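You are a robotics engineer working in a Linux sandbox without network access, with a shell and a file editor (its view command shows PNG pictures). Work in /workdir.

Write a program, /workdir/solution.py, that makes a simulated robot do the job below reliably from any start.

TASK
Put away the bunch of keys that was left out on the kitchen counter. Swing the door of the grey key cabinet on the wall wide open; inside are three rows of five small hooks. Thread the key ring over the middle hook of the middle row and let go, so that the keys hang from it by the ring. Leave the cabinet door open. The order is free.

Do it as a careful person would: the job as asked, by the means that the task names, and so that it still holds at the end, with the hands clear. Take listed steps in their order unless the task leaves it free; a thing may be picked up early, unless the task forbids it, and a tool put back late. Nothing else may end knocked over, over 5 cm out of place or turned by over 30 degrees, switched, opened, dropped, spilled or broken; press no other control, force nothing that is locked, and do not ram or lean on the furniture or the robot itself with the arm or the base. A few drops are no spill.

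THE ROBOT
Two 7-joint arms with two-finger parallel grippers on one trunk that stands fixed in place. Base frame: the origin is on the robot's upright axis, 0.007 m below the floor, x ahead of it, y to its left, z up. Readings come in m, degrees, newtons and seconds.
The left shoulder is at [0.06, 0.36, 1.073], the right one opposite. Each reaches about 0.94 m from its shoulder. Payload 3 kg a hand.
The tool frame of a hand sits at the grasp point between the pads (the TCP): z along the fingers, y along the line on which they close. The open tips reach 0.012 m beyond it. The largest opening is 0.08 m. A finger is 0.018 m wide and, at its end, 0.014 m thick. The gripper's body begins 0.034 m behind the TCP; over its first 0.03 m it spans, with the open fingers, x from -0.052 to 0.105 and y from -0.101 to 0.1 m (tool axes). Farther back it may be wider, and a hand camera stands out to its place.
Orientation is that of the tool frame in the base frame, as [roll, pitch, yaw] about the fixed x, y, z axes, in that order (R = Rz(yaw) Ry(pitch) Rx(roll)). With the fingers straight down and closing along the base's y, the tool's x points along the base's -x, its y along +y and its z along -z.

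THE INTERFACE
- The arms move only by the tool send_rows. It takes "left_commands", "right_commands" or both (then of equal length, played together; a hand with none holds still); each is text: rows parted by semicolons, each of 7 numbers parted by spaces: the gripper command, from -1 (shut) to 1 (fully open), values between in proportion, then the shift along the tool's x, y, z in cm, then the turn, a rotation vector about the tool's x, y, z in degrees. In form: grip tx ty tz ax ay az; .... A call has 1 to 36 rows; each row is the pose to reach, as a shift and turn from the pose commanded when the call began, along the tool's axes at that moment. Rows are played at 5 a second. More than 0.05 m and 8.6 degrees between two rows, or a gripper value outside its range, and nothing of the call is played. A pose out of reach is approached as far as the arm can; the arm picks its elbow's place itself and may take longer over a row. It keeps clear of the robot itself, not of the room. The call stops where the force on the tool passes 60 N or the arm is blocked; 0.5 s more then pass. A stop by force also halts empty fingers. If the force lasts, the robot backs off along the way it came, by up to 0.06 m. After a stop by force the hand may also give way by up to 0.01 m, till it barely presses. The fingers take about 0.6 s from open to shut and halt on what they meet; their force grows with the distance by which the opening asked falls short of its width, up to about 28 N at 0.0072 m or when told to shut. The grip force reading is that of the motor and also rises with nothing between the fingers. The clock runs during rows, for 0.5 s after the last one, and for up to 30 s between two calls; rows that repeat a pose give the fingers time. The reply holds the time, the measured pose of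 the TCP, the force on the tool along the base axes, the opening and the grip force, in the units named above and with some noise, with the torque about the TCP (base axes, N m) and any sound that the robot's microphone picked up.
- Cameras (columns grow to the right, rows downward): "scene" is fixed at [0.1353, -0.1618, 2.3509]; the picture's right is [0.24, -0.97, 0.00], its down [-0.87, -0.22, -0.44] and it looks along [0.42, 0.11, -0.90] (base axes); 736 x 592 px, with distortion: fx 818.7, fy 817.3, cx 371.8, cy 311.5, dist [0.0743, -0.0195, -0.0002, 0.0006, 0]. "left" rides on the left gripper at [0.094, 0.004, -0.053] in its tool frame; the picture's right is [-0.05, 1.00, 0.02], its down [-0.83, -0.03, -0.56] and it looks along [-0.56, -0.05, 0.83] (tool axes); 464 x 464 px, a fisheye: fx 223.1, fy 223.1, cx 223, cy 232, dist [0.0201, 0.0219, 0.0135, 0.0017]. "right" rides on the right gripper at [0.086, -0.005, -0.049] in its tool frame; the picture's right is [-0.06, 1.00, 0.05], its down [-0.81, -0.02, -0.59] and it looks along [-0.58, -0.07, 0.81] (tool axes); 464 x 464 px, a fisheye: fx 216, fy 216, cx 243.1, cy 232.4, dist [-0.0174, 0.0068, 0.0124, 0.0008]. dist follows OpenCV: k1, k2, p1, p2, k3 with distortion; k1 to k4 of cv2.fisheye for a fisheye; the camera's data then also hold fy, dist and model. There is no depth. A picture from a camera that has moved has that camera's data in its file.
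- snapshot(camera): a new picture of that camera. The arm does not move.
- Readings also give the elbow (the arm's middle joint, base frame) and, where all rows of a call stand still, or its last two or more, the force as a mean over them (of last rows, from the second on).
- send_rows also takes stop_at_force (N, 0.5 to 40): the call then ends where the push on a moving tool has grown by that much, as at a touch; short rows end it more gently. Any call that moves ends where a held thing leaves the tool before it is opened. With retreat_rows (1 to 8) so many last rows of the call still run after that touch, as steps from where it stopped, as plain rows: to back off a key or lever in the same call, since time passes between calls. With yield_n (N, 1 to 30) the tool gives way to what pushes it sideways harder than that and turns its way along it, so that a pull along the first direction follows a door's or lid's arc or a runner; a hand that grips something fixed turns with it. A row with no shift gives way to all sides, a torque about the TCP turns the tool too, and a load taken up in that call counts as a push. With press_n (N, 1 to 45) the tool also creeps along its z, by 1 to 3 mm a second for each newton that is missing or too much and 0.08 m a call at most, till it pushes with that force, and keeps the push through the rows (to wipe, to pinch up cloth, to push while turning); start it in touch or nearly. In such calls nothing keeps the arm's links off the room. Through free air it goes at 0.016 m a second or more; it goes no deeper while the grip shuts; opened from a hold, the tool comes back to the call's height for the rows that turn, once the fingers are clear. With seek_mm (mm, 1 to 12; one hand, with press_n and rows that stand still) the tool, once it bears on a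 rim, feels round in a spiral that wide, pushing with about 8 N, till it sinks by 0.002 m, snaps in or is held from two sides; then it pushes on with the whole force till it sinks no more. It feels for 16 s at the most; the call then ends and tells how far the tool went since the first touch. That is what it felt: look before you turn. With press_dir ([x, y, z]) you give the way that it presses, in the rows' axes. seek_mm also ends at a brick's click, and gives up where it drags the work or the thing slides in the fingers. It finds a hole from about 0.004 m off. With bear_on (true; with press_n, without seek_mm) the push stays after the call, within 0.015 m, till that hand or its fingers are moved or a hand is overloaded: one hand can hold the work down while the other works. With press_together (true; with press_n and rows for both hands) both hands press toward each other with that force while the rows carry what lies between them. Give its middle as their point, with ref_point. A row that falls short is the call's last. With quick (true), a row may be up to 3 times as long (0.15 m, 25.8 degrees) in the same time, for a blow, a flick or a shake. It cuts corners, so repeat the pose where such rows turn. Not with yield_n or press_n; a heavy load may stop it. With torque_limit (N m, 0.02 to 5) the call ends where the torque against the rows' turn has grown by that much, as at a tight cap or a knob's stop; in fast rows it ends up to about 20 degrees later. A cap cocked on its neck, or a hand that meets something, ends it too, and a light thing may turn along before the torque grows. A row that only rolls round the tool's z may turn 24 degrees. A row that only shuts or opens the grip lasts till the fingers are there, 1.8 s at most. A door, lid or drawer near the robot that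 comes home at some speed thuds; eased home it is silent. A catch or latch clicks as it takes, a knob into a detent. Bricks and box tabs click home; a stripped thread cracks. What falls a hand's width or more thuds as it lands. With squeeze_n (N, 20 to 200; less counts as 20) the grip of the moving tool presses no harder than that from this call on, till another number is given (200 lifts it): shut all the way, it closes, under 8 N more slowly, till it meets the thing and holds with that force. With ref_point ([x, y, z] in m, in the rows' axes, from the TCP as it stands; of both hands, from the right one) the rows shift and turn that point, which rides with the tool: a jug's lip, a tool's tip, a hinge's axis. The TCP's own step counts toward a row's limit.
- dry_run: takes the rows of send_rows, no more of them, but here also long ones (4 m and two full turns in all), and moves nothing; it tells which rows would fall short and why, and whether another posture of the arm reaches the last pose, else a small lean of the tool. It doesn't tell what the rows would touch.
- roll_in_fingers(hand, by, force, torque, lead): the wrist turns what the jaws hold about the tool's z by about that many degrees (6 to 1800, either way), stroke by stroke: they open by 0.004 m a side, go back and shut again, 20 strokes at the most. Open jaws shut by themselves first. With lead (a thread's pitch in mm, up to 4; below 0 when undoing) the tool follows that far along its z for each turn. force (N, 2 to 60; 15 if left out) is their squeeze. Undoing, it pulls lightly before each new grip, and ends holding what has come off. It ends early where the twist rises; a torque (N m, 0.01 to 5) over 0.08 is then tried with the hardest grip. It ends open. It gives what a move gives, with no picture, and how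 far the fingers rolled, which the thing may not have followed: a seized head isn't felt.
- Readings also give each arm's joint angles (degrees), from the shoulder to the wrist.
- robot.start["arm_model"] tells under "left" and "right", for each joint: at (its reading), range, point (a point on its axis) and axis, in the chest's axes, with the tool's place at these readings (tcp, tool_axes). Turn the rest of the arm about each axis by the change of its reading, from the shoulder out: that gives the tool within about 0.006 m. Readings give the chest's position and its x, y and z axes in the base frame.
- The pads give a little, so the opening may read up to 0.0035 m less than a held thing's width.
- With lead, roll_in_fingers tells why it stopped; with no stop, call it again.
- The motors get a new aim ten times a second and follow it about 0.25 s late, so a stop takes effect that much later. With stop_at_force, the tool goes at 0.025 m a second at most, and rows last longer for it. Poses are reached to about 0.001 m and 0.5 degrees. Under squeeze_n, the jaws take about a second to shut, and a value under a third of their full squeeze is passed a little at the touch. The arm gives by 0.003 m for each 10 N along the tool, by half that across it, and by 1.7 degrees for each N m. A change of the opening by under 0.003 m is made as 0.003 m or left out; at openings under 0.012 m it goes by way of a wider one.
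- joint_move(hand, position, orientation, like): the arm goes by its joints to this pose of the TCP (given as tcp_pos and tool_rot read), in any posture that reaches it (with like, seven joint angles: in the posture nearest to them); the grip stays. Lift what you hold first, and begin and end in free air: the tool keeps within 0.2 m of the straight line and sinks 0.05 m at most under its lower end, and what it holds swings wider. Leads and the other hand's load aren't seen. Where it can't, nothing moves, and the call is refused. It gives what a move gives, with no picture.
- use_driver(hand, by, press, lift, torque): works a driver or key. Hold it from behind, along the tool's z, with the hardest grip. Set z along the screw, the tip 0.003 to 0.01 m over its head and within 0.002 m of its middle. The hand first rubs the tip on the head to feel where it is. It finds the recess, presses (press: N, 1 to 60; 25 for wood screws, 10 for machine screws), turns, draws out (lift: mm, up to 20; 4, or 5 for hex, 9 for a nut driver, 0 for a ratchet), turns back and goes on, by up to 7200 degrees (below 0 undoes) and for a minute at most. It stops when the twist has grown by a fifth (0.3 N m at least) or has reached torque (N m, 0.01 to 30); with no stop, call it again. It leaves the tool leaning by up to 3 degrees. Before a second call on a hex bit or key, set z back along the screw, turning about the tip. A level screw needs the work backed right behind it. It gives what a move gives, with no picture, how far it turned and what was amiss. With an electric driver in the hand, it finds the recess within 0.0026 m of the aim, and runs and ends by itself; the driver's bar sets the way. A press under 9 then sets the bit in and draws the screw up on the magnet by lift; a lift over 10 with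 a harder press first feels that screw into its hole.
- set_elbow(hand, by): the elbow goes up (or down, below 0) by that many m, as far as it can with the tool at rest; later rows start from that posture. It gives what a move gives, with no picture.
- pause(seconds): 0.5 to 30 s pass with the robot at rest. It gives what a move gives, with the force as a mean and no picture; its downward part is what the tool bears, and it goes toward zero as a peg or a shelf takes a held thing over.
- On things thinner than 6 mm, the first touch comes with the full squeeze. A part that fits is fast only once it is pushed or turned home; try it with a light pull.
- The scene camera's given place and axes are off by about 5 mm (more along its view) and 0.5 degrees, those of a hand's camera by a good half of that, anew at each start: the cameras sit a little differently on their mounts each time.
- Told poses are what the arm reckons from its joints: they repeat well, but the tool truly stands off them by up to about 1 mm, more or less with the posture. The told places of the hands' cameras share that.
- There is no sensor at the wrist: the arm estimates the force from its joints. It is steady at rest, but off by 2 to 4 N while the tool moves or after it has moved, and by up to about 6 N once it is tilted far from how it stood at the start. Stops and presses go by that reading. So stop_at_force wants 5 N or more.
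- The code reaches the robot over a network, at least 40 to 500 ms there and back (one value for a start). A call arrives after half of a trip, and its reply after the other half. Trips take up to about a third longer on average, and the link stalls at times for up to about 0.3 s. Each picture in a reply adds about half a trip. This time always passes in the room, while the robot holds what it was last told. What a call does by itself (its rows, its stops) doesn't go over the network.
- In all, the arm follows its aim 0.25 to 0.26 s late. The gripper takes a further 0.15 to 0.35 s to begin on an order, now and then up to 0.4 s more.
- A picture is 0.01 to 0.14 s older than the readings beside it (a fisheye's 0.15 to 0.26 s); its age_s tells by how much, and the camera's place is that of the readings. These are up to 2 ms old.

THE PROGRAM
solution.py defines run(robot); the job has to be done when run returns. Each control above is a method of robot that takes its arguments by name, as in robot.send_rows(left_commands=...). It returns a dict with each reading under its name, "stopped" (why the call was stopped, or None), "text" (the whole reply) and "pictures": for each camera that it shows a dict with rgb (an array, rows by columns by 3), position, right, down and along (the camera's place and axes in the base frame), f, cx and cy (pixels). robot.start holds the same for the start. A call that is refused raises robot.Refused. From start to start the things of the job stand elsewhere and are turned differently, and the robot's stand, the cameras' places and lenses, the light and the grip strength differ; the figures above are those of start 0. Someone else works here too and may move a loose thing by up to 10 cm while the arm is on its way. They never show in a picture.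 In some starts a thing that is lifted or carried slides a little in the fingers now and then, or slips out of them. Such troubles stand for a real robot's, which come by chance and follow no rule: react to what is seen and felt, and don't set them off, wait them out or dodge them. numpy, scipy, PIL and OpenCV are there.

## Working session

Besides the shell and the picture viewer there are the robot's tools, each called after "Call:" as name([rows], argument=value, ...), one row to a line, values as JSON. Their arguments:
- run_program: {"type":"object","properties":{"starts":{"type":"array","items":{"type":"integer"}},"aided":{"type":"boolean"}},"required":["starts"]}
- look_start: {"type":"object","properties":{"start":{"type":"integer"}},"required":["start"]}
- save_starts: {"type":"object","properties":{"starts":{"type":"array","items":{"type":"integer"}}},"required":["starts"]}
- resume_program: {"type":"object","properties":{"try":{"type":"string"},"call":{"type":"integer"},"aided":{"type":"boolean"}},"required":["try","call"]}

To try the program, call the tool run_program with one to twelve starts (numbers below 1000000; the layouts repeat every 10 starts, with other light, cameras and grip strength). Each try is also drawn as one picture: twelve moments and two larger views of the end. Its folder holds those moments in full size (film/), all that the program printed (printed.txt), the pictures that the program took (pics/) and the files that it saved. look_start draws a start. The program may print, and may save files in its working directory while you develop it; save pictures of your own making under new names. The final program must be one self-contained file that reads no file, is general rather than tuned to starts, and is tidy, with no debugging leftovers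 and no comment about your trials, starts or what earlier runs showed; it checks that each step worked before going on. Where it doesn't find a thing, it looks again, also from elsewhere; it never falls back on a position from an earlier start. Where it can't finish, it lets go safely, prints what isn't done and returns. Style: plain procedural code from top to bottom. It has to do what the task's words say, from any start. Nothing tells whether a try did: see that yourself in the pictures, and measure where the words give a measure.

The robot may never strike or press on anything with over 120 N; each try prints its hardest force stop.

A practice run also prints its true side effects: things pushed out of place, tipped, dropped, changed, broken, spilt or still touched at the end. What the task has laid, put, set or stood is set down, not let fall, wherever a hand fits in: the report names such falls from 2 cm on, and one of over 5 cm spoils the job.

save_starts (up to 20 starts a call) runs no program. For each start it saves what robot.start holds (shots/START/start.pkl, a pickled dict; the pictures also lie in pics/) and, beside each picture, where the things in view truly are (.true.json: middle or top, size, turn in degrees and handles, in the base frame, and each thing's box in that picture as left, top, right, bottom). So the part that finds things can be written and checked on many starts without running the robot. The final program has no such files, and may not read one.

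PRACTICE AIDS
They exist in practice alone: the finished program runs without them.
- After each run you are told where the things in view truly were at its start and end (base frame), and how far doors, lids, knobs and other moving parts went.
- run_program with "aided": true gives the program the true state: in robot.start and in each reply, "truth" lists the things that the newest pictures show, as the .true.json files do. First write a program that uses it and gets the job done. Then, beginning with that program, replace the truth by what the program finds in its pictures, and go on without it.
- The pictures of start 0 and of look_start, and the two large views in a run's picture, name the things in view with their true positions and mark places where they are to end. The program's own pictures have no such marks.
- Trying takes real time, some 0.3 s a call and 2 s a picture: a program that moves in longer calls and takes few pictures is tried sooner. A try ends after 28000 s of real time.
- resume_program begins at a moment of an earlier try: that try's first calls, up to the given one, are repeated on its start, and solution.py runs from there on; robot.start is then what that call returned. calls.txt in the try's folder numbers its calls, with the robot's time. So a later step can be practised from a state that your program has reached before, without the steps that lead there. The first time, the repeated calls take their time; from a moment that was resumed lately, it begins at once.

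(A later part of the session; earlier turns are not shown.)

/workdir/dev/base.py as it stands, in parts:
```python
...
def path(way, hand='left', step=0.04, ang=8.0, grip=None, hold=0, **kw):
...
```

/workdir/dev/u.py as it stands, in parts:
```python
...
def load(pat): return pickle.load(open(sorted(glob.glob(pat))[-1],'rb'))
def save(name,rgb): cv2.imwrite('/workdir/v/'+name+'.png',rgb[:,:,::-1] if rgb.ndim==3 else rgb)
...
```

Call:
run_program(starts=[232,233,234,235,236,237,238,239,240,249])

```text
start 232: the program ran to its end; ended at 343 s after 197 calls; force stops 0; side effects: none; picture: runs/076_start232/film.png
truly, at the start (base frame, m): key cabinet door middle [0.714, -0.059, 1.301], turned to 14.3 degrees (shut 0.0, open 105.0); bunch of keys middle [0.738, 0.274, 0.938], turned -38.0 degrees
truly, at the end (base frame, m): key cabinet door middle [0.746, 0.147, 1.301], turned to 102.4 degrees (shut 0.0, open 105.0); bunch of keys middle [0.774, -0.121, 1.28], turned -147.0 degrees; middle third key hook top [0.775, -0.119, 1.31], turned -133.0 degrees
truly, parts that move: key cabinet door turns from 0 (shut) to 105 (open) degrees: 14.3 at the start, 14.3 to 102.4 on the way, 102.4 at the end; microwave door turns from 0 (shut) to 100 (open) degrees: 0 at the start, 0 to 0 on the way, 0 at the end; microwave time dial turns from 0 (shut) to 330 (open) degrees: -0 at the start, -0 to -0 on the way, -0 at the end; microwave stop button slides from 0 (shut) to 2 (open) mm: -0 at the start, -0 to -0 on the way, -0 at the end; coffee machine switch turns from -7 (shut) to 7 (open) degrees: -7 at the start, -7 to -7 on the way, -7 at the end; microwave start button slides from 0 (shut) to 2 (open) mm: -0 at the start, -0 to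 -0 on the way, -0 at the end; microwave turntable turns from 0 (shut) to 90 (open) degrees: 0 at the start, 0 to 0 on the way, 0 at the end; right counter cupboard door turns from 0 (shut) to 94 (open) degrees: 0 at the start, 0 to 0 on the way, 0 at the end

start 233: the program ran to its end; ended at 349 s after 207 calls; force stops 0; side effects: none; picture: runs/076_start233/film.png
truly, at the start (base frame, m): key cabinet door middle [0.699, -0.066, 1.294], turned to 19.4 degrees (shut 0.0, open 105.0); bunch of keys middle [0.659, 0.288, 0.931], turned -64.0 degrees; middle third key hook top [0.772, -0.132, 1.303], turned -129.0 degrees
truly, at the end (base frame, m): key cabinet door middle [0.723, 0.132, 1.294], turned to 102.5 degrees (shut 0.0, open 105.0); bunch of keys middle [0.773, -0.133, 1.271], turned 103.0 degrees; middle third key hook top [0.772, -0.132, 1.303], turned -129.0 degrees
truly, parts that move: key cabinet door turns from 0 (shut) to 105 (open) degrees: 19.4 at the start, 19.3 to 102.5 on the way, 102.5 at the end; microwave door turns from 0 (shut) to 100 (open) degrees: 0 at the start, 0 to 0 on the way, 0 at the end; microwave time dial turns from 0 (shut) to 330 (open) degrees: -0 at the start, -0 to -0 on the way, -0 at the end; microwave stop button slides from 0 (shut) to 2 (open) mm: -0 at the start, -0 to -0 on the way, -0 at the end; coffee machine switch turns from -7 (shut) to 7 (open) degrees: -7 at the start, -7 to -7 on the way, -7 at the end; microwave start button slides from 0 (shut) to 2 (open) mm: -0 at the start, -0 to -0 on the way, -0 at the end; microwave turntable turns from 0 (shut) to 90 (open) degrees: 0 at the start, 0 to 0 on the way, 0 at the end; right counter cupboard door turns from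 0 (shut) to 94 (open) degrees: 0 at the start, 0 to 0 on the way, 0 at the end

start 234: the program ran to its end; ended at 213 s after 118 calls; force stops 0; side effects: none; picture: runs/076_start234/film.png
truly, at the start (base frame, m): key cabinet door middle [0.696, -0.281, 1.306], turned to 0.0 degrees (shut 0.0, open 105.0); bunch of keys middle [0.724, 0.113, 0.944], turned 124.0 degrees; middle third key hook top [0.726, -0.318, 1.315], turned -141.0 degrees
truly, at the end (base frame, m): key cabinet door middle [0.736, -0.05, 1.306], turned to 102.7 degrees (shut 0.0, open 105.0); bunch of keys middle [0.727, -0.32, 1.283], turned 114.0 degrees; middle third key hook top [0.726, -0.318, 1.315], turned -141.0 degrees
truly, parts that move: key cabinet door turns from 0 (shut) to 105 (open) degrees: 0 at the start, 0 to 102.7 on the way, 102.7 at the end; microwave door turns from 0 (shut) to 100 (open) degrees: 0 at the start, 0 to 0 on the way, 0 at the end; microwave time dial turns from 0 (shut) to 330 (open) degrees: -0 at the start, -0 to -0 on the way, -0 at the end; microwave stop button slides from 0 (shut) to 2 (open) mm: -0 at the start, -0 to -0 on the way, -0 at the end; coffee machine switch turns from -7 (shut) to 7 (open) degrees: -7 at the start, -7 to -7 on the way, -7 at the end; microwave turntable turns from 0 (shut) to 90 (open) degrees: 0 at the start, 0 to 0 on the way, 0 at the end; microwave start button slides from 0 (shut) to 2 (open) mm: -0 at the start, -0 to -0 on the way, -0 at the end; right counter cupboard door turns from 0 (shut) to 94 (open) degrees: 0 at the start, 0 to 0 on the way, 0 at the end

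start 235: the program ran to its end; ended at 152 s after 91 calls; force stops 0; side effects: none; picture: runs/076_start235/film.png
truly, at the start (base frame, m): key cabinet door middle [0.683, -0.109, 1.306], turned to 15.3 degrees (shut 0.0, open 105.0); bunch of keys middle [0.724, 0.248, 0.944], turned -34.0 degrees; middle third key hook top [0.739, -0.177, 1.315], turned -139.0 degrees
truly, at the end (base frame, m): key cabinet door middle [0.735, 0.091, 1.306], turned to 102.1 degrees (shut 0.0, open 105.0); bunch of keys middle [0.74, -0.178, 1.284], turned 100.0 degrees; middle third key hook top [0.739, -0.177, 1.315], turned -139.0 degrees
truly, parts that move: key cabinet door turns from 0 (shut) to 105 (open) degrees: 15.3 at the start, 15.3 to 102.1 on the way, 102.1 at the end; microwave door turns from 0 (shut) to 100 (open) degrees: 0 at the start, 0 to 0 on the way, 0 at the end; microwave time dial turns from 0 (shut) to 330 (open) degrees: -0 at the start, -0 to -0 on the way, -0 at the end; microwave stop button slides from 0 (shut) to 2 (open) mm: -0 at the start, -0 to -0 on the way, -0 at the end; microwave start button slides from 0 (shut) to 2 (open) mm: -0 at the start, -0 to -0 on the way, -0 at the end; coffee machine switch turns from -7 (shut) to 7 (open) degrees: -7 at the start, -7 to -7 on the way, -7 at the end; microwave turntable turns from 0 (shut) to 90 (open) degrees: 0 at the start, 0 to 0 on the way, 0 at the end; right counter cupboard door turns from 0 (shut) to 94 (open) degrees: 0 at the start, 0 to 0 on the way, 0 at the end

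start 236: the program ran to its end; ended at 211 s after 109 calls; force stops 0; side effects: none; picture: runs/076_start236/film.png
truly, at the start (base frame, m): key cabinet door middle [0.662, -0.12, 1.291], turned to 16.6 degrees (shut 0.0, open 105.0); bunch of keys middle [0.696, 0.243, 0.928], turned 130.0 degrees; middle third key hook top [0.72, -0.19, 1.299], turned -138.0 degrees
truly, at the end (base frame, m): key cabinet door middle [0.714, 0.078, 1.291], turned to 102.3 degrees (shut 0.0, open 105.0); bunch of keys middle [0.721, -0.191, 1.268], turned 99.0 degrees; middle third key hook top [0.72, -0.19, 1.299], turned -138.0 degrees
truly, parts that move: key cabinet door turns from 0 (shut) to 105 (open) degrees: 16.6 at the start, 16.6 to 102.3 on the way, 102.3 at the end; microwave door turns from 0 (shut) to 100 (open) degrees: 0 at the start, 0 to 0 on the way, 0 at the end; microwave time dial turns from 0 (shut) to 330 (open) degrees: -0 at the start, -0 to -0 on the way, -0 at the end; microwave stop button slides from 0 (shut) to 2 (open) mm: -0 at the start, -0 to -0 on the way, -0 at the end; coffee machine switch turns from -7 (shut) to 7 (open) degrees: -7 at the start, -7 to -7 on the way, -7 at the end; microwave start button slides from 0 (shut) to 2 (open) mm: -0 at the start, -0 to -0 on the way, -0 at the end; microwave turntable turns from 0 (shut) to 90 (open) degrees: 0 at the start, 0 to 0 on the way, 0 at the end; right counter cupboard door turns from 0 (shut) to 94 (open) degrees: 0 at the start, 0 to 0 on the way, 0 at the end

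start 237: the program ran to its end; ended at 216 s after 127 calls; force stops 0; side effects: none; picture: runs/076_start237/film.png
truly, at the start (base frame, m): key cabinet door middle [0.695, -0.189, 1.305], turned to 0.0 degrees (shut 0.0, open 105.0); bunch of keys middle [0.767, 0.076, 0.943], turned 134.0 degrees; middle third key hook top [0.73, -0.222, 1.314], turned -134.0 degrees
truly, at the end (base frame, m): key cabinet door middle [0.705, 0.044, 1.305], turned to 102.1 degrees (shut 0.0, open 105.0); bunch of keys middle [0.729, -0.221, 1.283], turned 69.0 degrees; middle third key hook top [0.73, -0.222, 1.314], turned -134.0 degrees
truly, parts that move: key cabinet door turns from 0 (shut) to 105 (open) degrees: 0 at the start, 0 to 102.1 on the way, 102.1 at the end; microwave door turns from 0 (shut) to 100 (open) degrees: 0 at the start, 0 to 0 on the way, 0 at the end; microwave time dial turns from 0 (shut) to 330 (open) degrees: -0 at the start, -0 to -0 on the way, -0 at the end; microwave stop button slides from 0 (shut) to 2 (open) mm: -0 at the start, -0 to -0 on the way, -0 at the end; coffee machine switch turns from -7 (shut) to 7 (open) degrees: -7 at the start, -7 to -7 on the way, -7 at the end; microwave start button slides from 0 (shut) to 2 (open) mm: -0 at the start, -0 to -0 on the way, -0 at the end; microwave turntable turns from 0 (shut) to 90 (open) degrees: 0 at the start, 0 to 0 on the way, 0 at the end; right counter cupboard door turns from 0 (shut) to 94 (open) degrees: 0 at the start, 0 to 0 on the way, 0 at the end

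start 238: the program ran to its end; ended at 213 s after 109 calls; force stops 0; side effects: none; picture: runs/076_start238/film.png
truly, at the start (base frame, m): key cabinet door middle [0.627, 0.384, 1.307], turned to 18.4 degrees (shut 0.0, open 105.0); bunch of keys middle [0.533, 0.64, 0.945], turned -174.0 degrees
truly, at the end (base frame, m): key cabinet door middle [0.526, 0.558, 1.307], turned to 102.4 degrees (shut 0.0, open 105.0); bunch of keys middle [0.724, 0.375, 1.285], turned -63.0 degrees; middle third key hook top [0.722, 0.376, 1.316], turned -92.0 degrees
truly, parts that move: key cabinet door turns from 0 (shut) to 105 (open) degrees: 18.4 at the start, 18.4 to 102.4 on the way, 102.4 at the end; microwave door turns from 0 (shut) to 100 (open) degrees: 0 at the start, 0 to 0 on the way, 0 at the end; microwave time dial turns from 0 (shut) to 330 (open) degrees: -0 at the start, -0 to -0 on the way, -0 at the end; microwave stop button slides from 0 (shut) to 2 (open) mm: -0 at the start, -0 to -0 on the way, -0 at the end; coffee machine switch turns from -7 (shut) to 7 (open) degrees: -7 at the start, -7 to -7 on the way, -7 at the end; microwave start button slides from 0 (shut) to 2 (open) mm: -0 at the start, -0 to -0 on the way, -0 at the end; microwave turntable turns from 0 (shut) to 90 (open) degrees: 0 at the start, 0 to 0 on the way, 0 at the end; right counter cupboard door turns from 0 (shut) to 94 (open) degrees: 0 at the start, 0 to 0 on the way, 0 at the end

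start 239: the program ran to its end; ended at 339 s after 179 calls; force stops 0; side effects: none; picture: runs/076_start239/film.png
truly, at the start (base frame, m): key cabinet door middle [0.706, -0.168, 1.307], turned to 20.4 degrees (shut 0.0, open 105.0); bunch of keys middle [0.818, 0.085, 0.945], turned 118.0 degrees; middle third key hook top [0.768, -0.248, 1.316], turned -139.0 degrees
truly, at the end (base frame, m): key cabinet door middle [0.765, 0.02, 1.307], turned to 102.3 degrees (shut 0.0, open 105.0); bunch of keys middle [0.768, -0.25, 1.284], turned 125.0 degrees; middle third key hook top [0.768, -0.248, 1.316], turned -139.0 degrees
truly, parts that move: key cabinet door turns from 0 (shut) to 105 (open) degrees: 20.4 at the start, 20.4 to 102.3 on the way, 102.3 at the end; microwave door turns from 0 (shut) to 100 (open) degrees: 0 at the start, 0 to 0 on the way, 0 at the end; microwave time dial turns from 0 (shut) to 330 (open) degrees: -0 at the start, -0 to -0 on the way, -0 at the end; microwave stop button slides from 0 (shut) to 2 (open) mm: -0 at the start, -0 to -0 on the way, -0 at the end; coffee machine switch turns from -7 (shut) to 7 (open) degrees: -7 at the start, -7 to -7 on the way, -7 at the end; microwave start button slides from 0 (shut) to 2 (open) mm: -0 at the start, -0 to -0 on the way, -0 at the end; microwave turntable turns from 0 (shut) to 90 (open) degrees: 0 at the start, 0 to 0 on the way, 0 at the end; right counter cupboard door turns from 0 (shut) to 94 (open) degrees: 0 at the start, 0 to 0 on the way, 0 at the end

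start 240: the program ran to its end; ended at 260 s after 122 calls; force stops 0; side effects: none; picture: runs/076_start240/film.png
truly, at the start (base frame, m): key cabinet door middle [0.709, -0.146, 1.307], turned to 18.2 degrees (shut 0.0, open 105.0); bunch of keys middle [0.748, 0.167, 0.945], turned 134.0 degrees; middle third key hook top [0.772, -0.218, 1.316], turned -136.0 degrees
truly, at the end (base frame, m): key cabinet door middle [0.757, 0.049, 1.307], turned to 102.2 degrees (shut 0.0, open 105.0); bunch of keys middle [0.773, -0.22, 1.284], turned 120.0 degrees; middle third key hook top [0.772, -0.218, 1.316], turned -136.0 degrees
truly, parts that move: key cabinet door turns from 0 (shut) to 105 (open) degrees: 18.2 at the start, 18.2 to 102.2 on the way, 102.2 at the end; microwave door turns from 0 (shut) to 100 (open) degrees: 0 at the start, 0 to 0 on the way, 0 at the end; microwave time dial turns from 0 (shut) to 330 (open) degrees: -0 at the start, -0 to -0 on the way, -0 at the end; microwave stop button slides from 0 (shut) to 2 (open) mm: -0 at the start, -0 to -0 on the way, -0 at the end; coffee machine switch turns from -7 (shut) to 7 (open) degrees: -7 at the start, -7 to -7 on the way, -7 at the end; microwave start button slides from 0 (shut) to 2 (open) mm: -0 at the start, -0 to -0 on the way, -0 at the end; microwave turntable turns from 0 (shut) to 90 (open) degrees: 0 at the start, 0 to 0 on the way, 0 at the end; right counter cupboard door turns from 0 (shut) to 94 (open) degrees: 0 at the start, 0 to 0 on the way, 0 at the end

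start 249: the program ran to its end; ended at 321 s after 178 calls; force stops 0; side effects: none; picture: runs/076_start249/film.png
truly, at the start (base frame, m): key cabinet door middle [0.706, -0.168, 1.307], turned to 20.4 degrees (shut 0.0, open 105.0); bunch of keys middle [0.818, 0.085, 0.945], turned 118.0 degrees; middle third key hook top [0.768, -0.248, 1.316], turned -139.0 degrees
truly, at the end (base frame, m): key cabinet door middle [0.765, 0.02, 1.307], turned to 102.0 degrees (shut 0.0, open 105.0); bunch of keys middle [0.769, -0.249, 1.284], turned 93.0 degrees; middle third key hook top [0.768, -0.248, 1.316], turned -139.0 degrees
truly, parts that move: key cabinet door turns from 0 (shut) to 105 (open) degrees: 20.4 at the start, 20.4 to 102 on the way, 102 at the end; microwave door turns from 0 (shut) to 100 (open) degrees: 0 at the start, 0 to 0 on the way, 0 at the end; microwave time dial turns from 0 (shut) to 330 (open) degrees: -0 at the start, -0 to -0 on the way, -0 at the end; microwave stop button slides from 0 (shut) to 2 (open) mm: -0 at the start, -0 to -0 on the way, -0 at the end; coffee machine switch turns from -7 (shut) to 7 (open) degrees: -7 at the start, -7 to -7 on the way, -7 at the end; microwave start button slides from 0 (shut) to 2 (open) mm: -0 at the start, -0 to -0 on the way, -0 at the end; microwave turntable turns from 0 (shut) to 90 (open) degrees: 0 at the start, 0 to 0 on the way, 0 at the end; right counter cupboard door turns from 0 (shut) to 94 (open) degrees: 0 at the start, 0 to 0 on the way, 0 at the end
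```

```bash
cd /workdir && rm -rf /tmp/src_076 && cp -r src /tmp/src_076 && cp solution.py /tmp/solution_076.py && cmp solution.py runs/076_start232/solution.py; cat runs/07[56]_*/printed.txt | head; cat runs/076_start232/pics/006_left.json; echo; python - <<'E'
import json,glob,os,numpy as np
for r in ('075_start230','076_start232','076_start233','076_start239','076_start249'):
    out=[]
    for f in sorted(glob.glob(f'runs/{r}/pics/*.json')):
        if os.path.basename(f).startswith('000') or 'true' in f: continue
        d=json.load(open(f)); out.append('%s:z%.2f/%d'%(os.path.basename(f)[:5],d['position'][2],np.degrees(np.arcsin(d['along'][2]))))
    print(r,' '.join(out))
E
```

```text
{"position": [0.2995, 0.2253, 1.3323], "right": [0.2199, 0.9751, 0.0287], "down": [-0.0477, -0.0186, 0.9987], "along": [0.9744, -0.2211, 0.0425], "f": 215.8, "cx": 228.9, "cy": 245.9, "fy": 215.8, "dist": [-0.0089, 0.0056, 0.0125, 0.0015], "model": "fisheye", "age_s": 0.234}
075_start230 006_l:z1.33/2 011_l:z1.21/-57 015_l:z1.07/-57 019_l:z1.07/-57 024_l:z1.01/-57 038_l:z1.06/-57 041_l:z1.06/-56 046_l:z1.02/-57 060_l:z1.06/-57 064_l:z1.06/-57 074_r:z1.03/-30 077_r:z1.01/-43 091_r:z1.01/-34 100_l:z1.21/-57 103_l:z1.07/-57 107_l:z1.07/-57 112_l:z1.01/-57 125_l:z1.06/-57 128_l:z1.06/-57 137_r:z1.03/-31 140_r:z1.01/-44 153_r:z1.01/15 156_r:z1.15/22 164_l:z1.31/-2 167_l:z1.23/-2 180_l:z1.38/17 187_r:z1.34/22 190_r:z1.32/22 193_r:z1.26/22 197_r:z1.22/16 205_r:z1.27/7 209_r:z1.28/8
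076_start232 006_l:z1.33/2 011_l:z1.30/-2 015_l:z1.22/-2 028_l:z1.20/-57 032_l:z1.06/-57 036_l:z1.07/-57 041_l:z1.01/-57 055_l:z1.06/-57 059_l:z1.06/-57 064_l:z1.01/-57 078_l:z1.06/-57 082_l:z1.06/-57 086_l:z1.06/-57 089_l:z1.01/-57 099_l:z1.03/-57 106_l:z1.20/-57 109_l:z1.06/-57 113_l:z1.07/-57 118_l:z1.01/-57 130_l:z1.06/-57 134_l:z1.06/-57 137_l:z1.06/-57 141_l:z1.01/-57 150_l:z1.03/-57 157_l:z1.20/-57 160_l:z1.06/-57 164_l:z1.07/-57 168_l:z1.01/-57 181_l:z1.06/-57 184_l:z1.06/-57 187_l:z1.06/-57 191_l:z1.01/-57 200_l:z1.00/17 203_l:z1.34/17 209_l:z1.37/17 212_l:z1.34/17 215_l:z1.32/17 218_l:z1.26/17 222_l:z1.22/10 231_l:z1.27/2 234_l:z1.28/2
076_start233 006_l:z1.33/2 011_l:z1.29/-2 015_l:z1.22/-2 028_l:z1.20/-57 032_l:z1.06/-57 035_l:z1.06/-57 040_l:z1.00/-57 053_l:z1.05/-57 057_l:z1.05/-57 061_l:z1.05/-57 064_l:z1.01/-57 075_l:z0.99/17 089_l:z1.19/-57 092_l:z1.06/-57 096_l:z1.06/-57 101_l:z1.00/-57 113_l:z1.05/-57 117_l:z1.05/-57 122_l:z1.00/-57 134_l:z1.05/-57 138_l:z1.05/-57 141_l:z1.05/-57 145_l:z1.01/-57 154_l:z0.99/17 167_l:z1.19/-56 170_l:z1.06/-57 173_l:z1.06/-57 178_l:z1.00/-57 190_l:z1.05/-57 193_l:z1.05/-56 197_l:z1.05/-57 200_l:z1.01/-57 209_l:z0.99/17 212_l:z1.33/18 218_l:z1.36/17 221_l:z1.33/17 224_l:z1.31/17 227_l:z1.25/17 230_l:z1.21/10 239_l:z1.26/2 242_l:z1.28/2
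076_start239 006_l:z1.33/6 011_l:z1.21/-53 015_l:z1.07/-50 019_l:z1.07/-50 024_l:z1.02/-54 038_l:z1.06/-51 042_l:z1.06/-51 047_l:z1.02/-53 061_l:z1.07/-53 065_l:z1.07/-53 074_r:z1.02/-24 078_r:z1.00/-38 092_r:z1.02/16 106_l:z1.21/-53 110_l:z1.07/-51 113_l:z1.07/-51 118_l:z1.02/-51 131_l:z1.07/-53 134_l:z1.07/-53 143_r:z1.02/-25 146_r:z1.00/-39 159_r:z1.02/16 162_r:z1.16/23 170_l:z1.30/1 173_l:z1.23/1 186_l:z1.37/21 193_r:z1.35/23 196_r:z1.33/23 199_r:z1.27/23 202_r:z1.23/16 211_r:z1.28/8 214_r:z1.29/8
076_start249 006_l:z1.33/1 011_l:z1.20/-58 015_l:z1.06/-55 019_l:z1.06/-55 024_l:z1.02/-58 038_l:z1.06/-56 041_l:z1.06/-56 046_l:z1.02/-58 060_l:z1.06/-58 063_l:z1.06/-58 072_r:z1.02/-32 076_r:z1.00/-46 090_r:z1.01/7 104_l:z1.20/-58 108_l:z1.07/-56 112_l:z1.07/-56 116_l:z1.01/-56 129_l:z1.06/-58 132_l:z1.06/-58 141_r:z1.02/-34 144_r:z1.00/-47 157_r:z1.01/8 160_r:z1.15/14 167_l:z1.30/-3 170_l:z1.23/-3 183_l:z1.37/16 190_r:z1.34/14 193_r:z1.32/14 196_r:z1.26/14 199_r:z1.22/8 208_r:z1.27/0 211_r:z1.28/0
```

View /workdir/runs/076_start233/film.png

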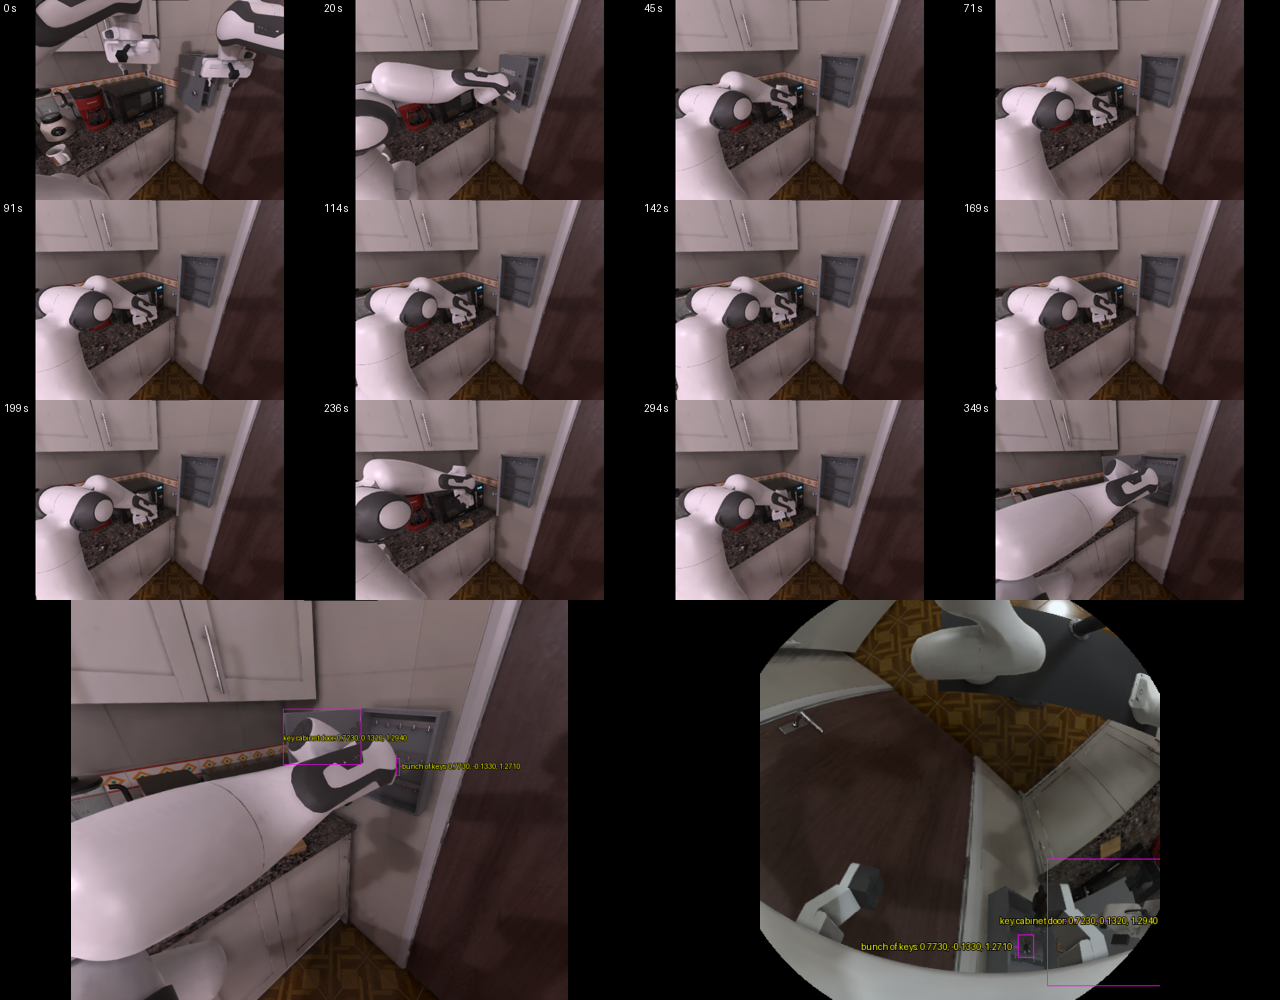

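```bash
cd /workdir && python - <<'E'
from PIL import Image, ImageDraw
import glob
L=[('075_start230','091_right'),('076_start232','099_left'),('076_start232','150_left'),('076_start233','075_left'),('076_start233','154_left'),('076_start233','209_left'),('076_start239','092_right'),('076_start239','159_right'),('076_start249','090_right'),('076_start249','157_right')]
W=Image.new('RGB',(5*320,2*320))
for i,(r,p) in enumerate(L):
    im=Image.open(f'runs/{r}/pics/{p}.png').convert('RGB').crop((110,220,350,460)).resize((320,320),Image.LANCZOS)
    ImageDraw.Draw(im).text((4,4),r[9:]+' '+p,fill=(255,255,0)); W.paste(im,(i%5*320,i//5*320))
W.save('v/regrips076.png')
R=sorted(glob.glob('runs/07[56]_*'))
W=Image.new('RGB',(4*380,3*380))
for i,r in enumerate(R):
    f=sorted(glob.glob(r+'/pics/*.png'))[-2]
    im=Image.open(f).convert('RGB').crop((42,20,422,400))
    ImageDraw.Draw(im).text((4,4),r[14:],fill=(255,255,0)); W.paste(im,(i%4*380,i//4*380))
W.save('v/ends076.png'); print(len(R))
E
```

```text
12
```

View /workdir/v/regrips076.png

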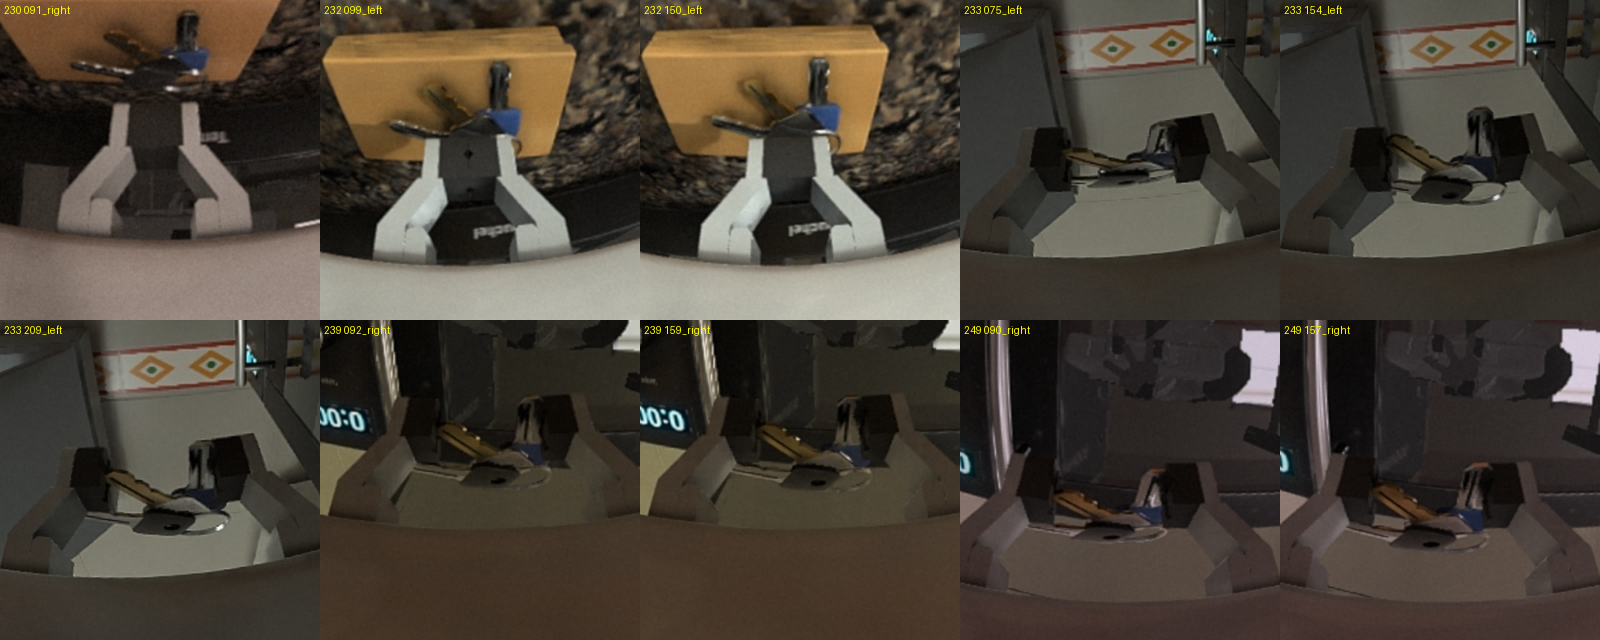

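View /workdir/v/ends076.png

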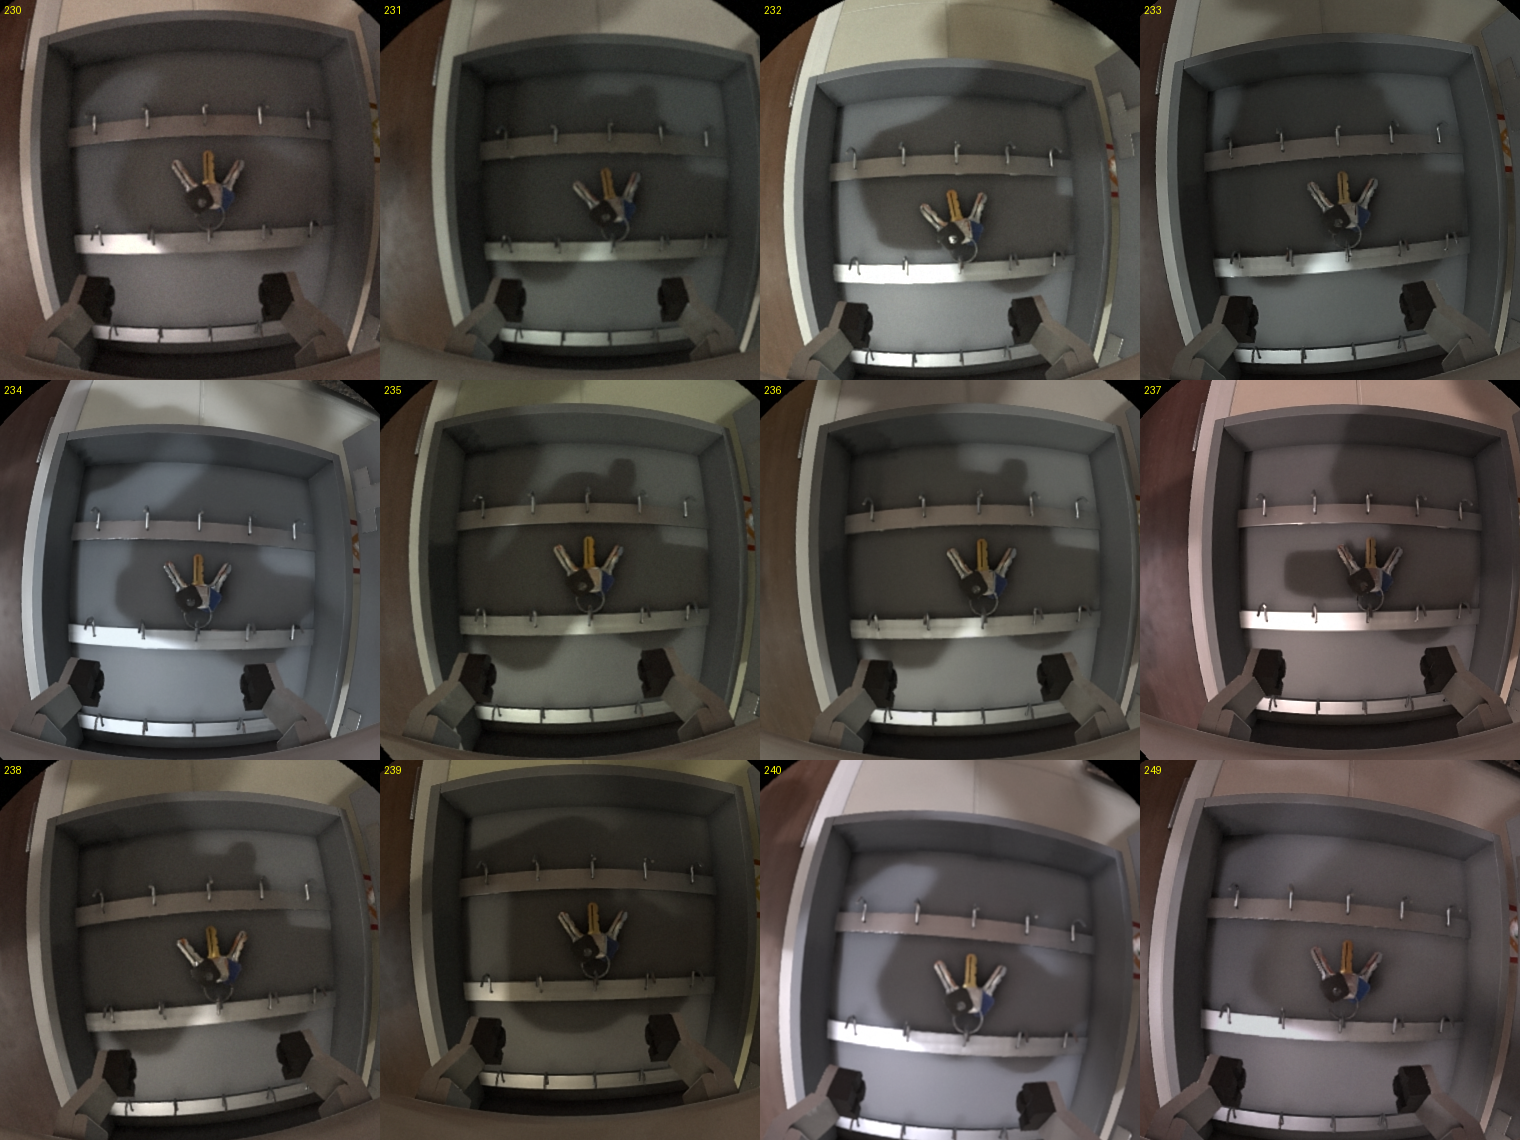

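```bash
cd /workdir && cmp solution.py runs/076_start249/solution.py && echo "same file as tried"; grep -n "note(\|truth\|open(\|pickle\|Proxy\|TODO\|debug" solution.py; grep -n "print(\|#" solution.py | grep -v -- "-----"; python - <<'E'
import ast,re
s=open('solution.py').read(); t=ast.parse(s)
names=[n.name for n in t.body if isinstance(n,(ast.FunctionDef,ast.ClassDef))]
for n in t.body:
    if isinstance(n,ast.Assign): names+=[x.id for g in n.targets for x in ast.walk(g) if isinstance(x,ast.Name)]
    if isinstance(n,(ast.Import,ast.ImportFrom)): names+=[a.asname or a.name for a in n.names]
print('unused globals',[n for n in names if len(re.findall(r'\b%s\b'%n,s))<2])
for f in t.body:
    if isinstance(f,ast.FunctionDef):
        st={x.id for x in ast.walk(f) if isinstance(x,ast.Name) and isinstance(x.ctx,ast.Store)}|{a.arg for a in f.args.args}
        ld={x.id for x in ast.walk(f) if isinstance(x,ast.Name) and isinstance(x.ctx,ast.Load)}
        if st-ld-{'_'}: print(f.name,st-ld-{'_'})
print(len(s.splitlines()), max(map(len,s.splitlines())))
E
```

```text
same file as tried
600:def push_wide_open(rig, cabinet):
923:        door_open = push_wide_open(rig, cabinet)
154:            rest(rig, hand, 1.5)  # jaws that have lost their load shut in this time
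159:        if fell_short:  # the call ended at the row in question, so the rest is sent anew
542:CARRY = 15  # pitch of the fingers at which the heads of the held keys rest on the pads
618:FREE_AIR = (-0.09, 0.13, -0.3), (-0.06, 0.55, -0.28)  # over the counter, clear of the microwave and the wall
672:    start = np.maximum(within(cabinet, keys[0]), (-0.17, 0.04, COUNTER_TOP))  # short of the microwave and the wall
689:    lift = UP * (0.0025 if on_plaques(cabinet, keys) else 0)  # tips that rest on a plaque would drag it along
747:    start = place + UP * 0.0025 - blade * (FINGERTIP * axes[:, 2] @ blade)  # leaning tips have to pass the ledge too
757:        # Only blades that lie square to the pads stay put. A hand that had to lean
758:        # therefore draws back and rights itself while the ring rests on the plaque.
813:    if hand == "right":  # by the joints, as the wrist straightens on this way and could wind itself up
931:        print(f"Stopping: {trouble}.")
935:            print(f"The keys could not be set down: {hindrance}.")
937:        print("Not done: the cabinet door is not seen wide open.")
939:        print("Not done: the keys do not hang on the middle hook.")
unused globals []
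939 120
```

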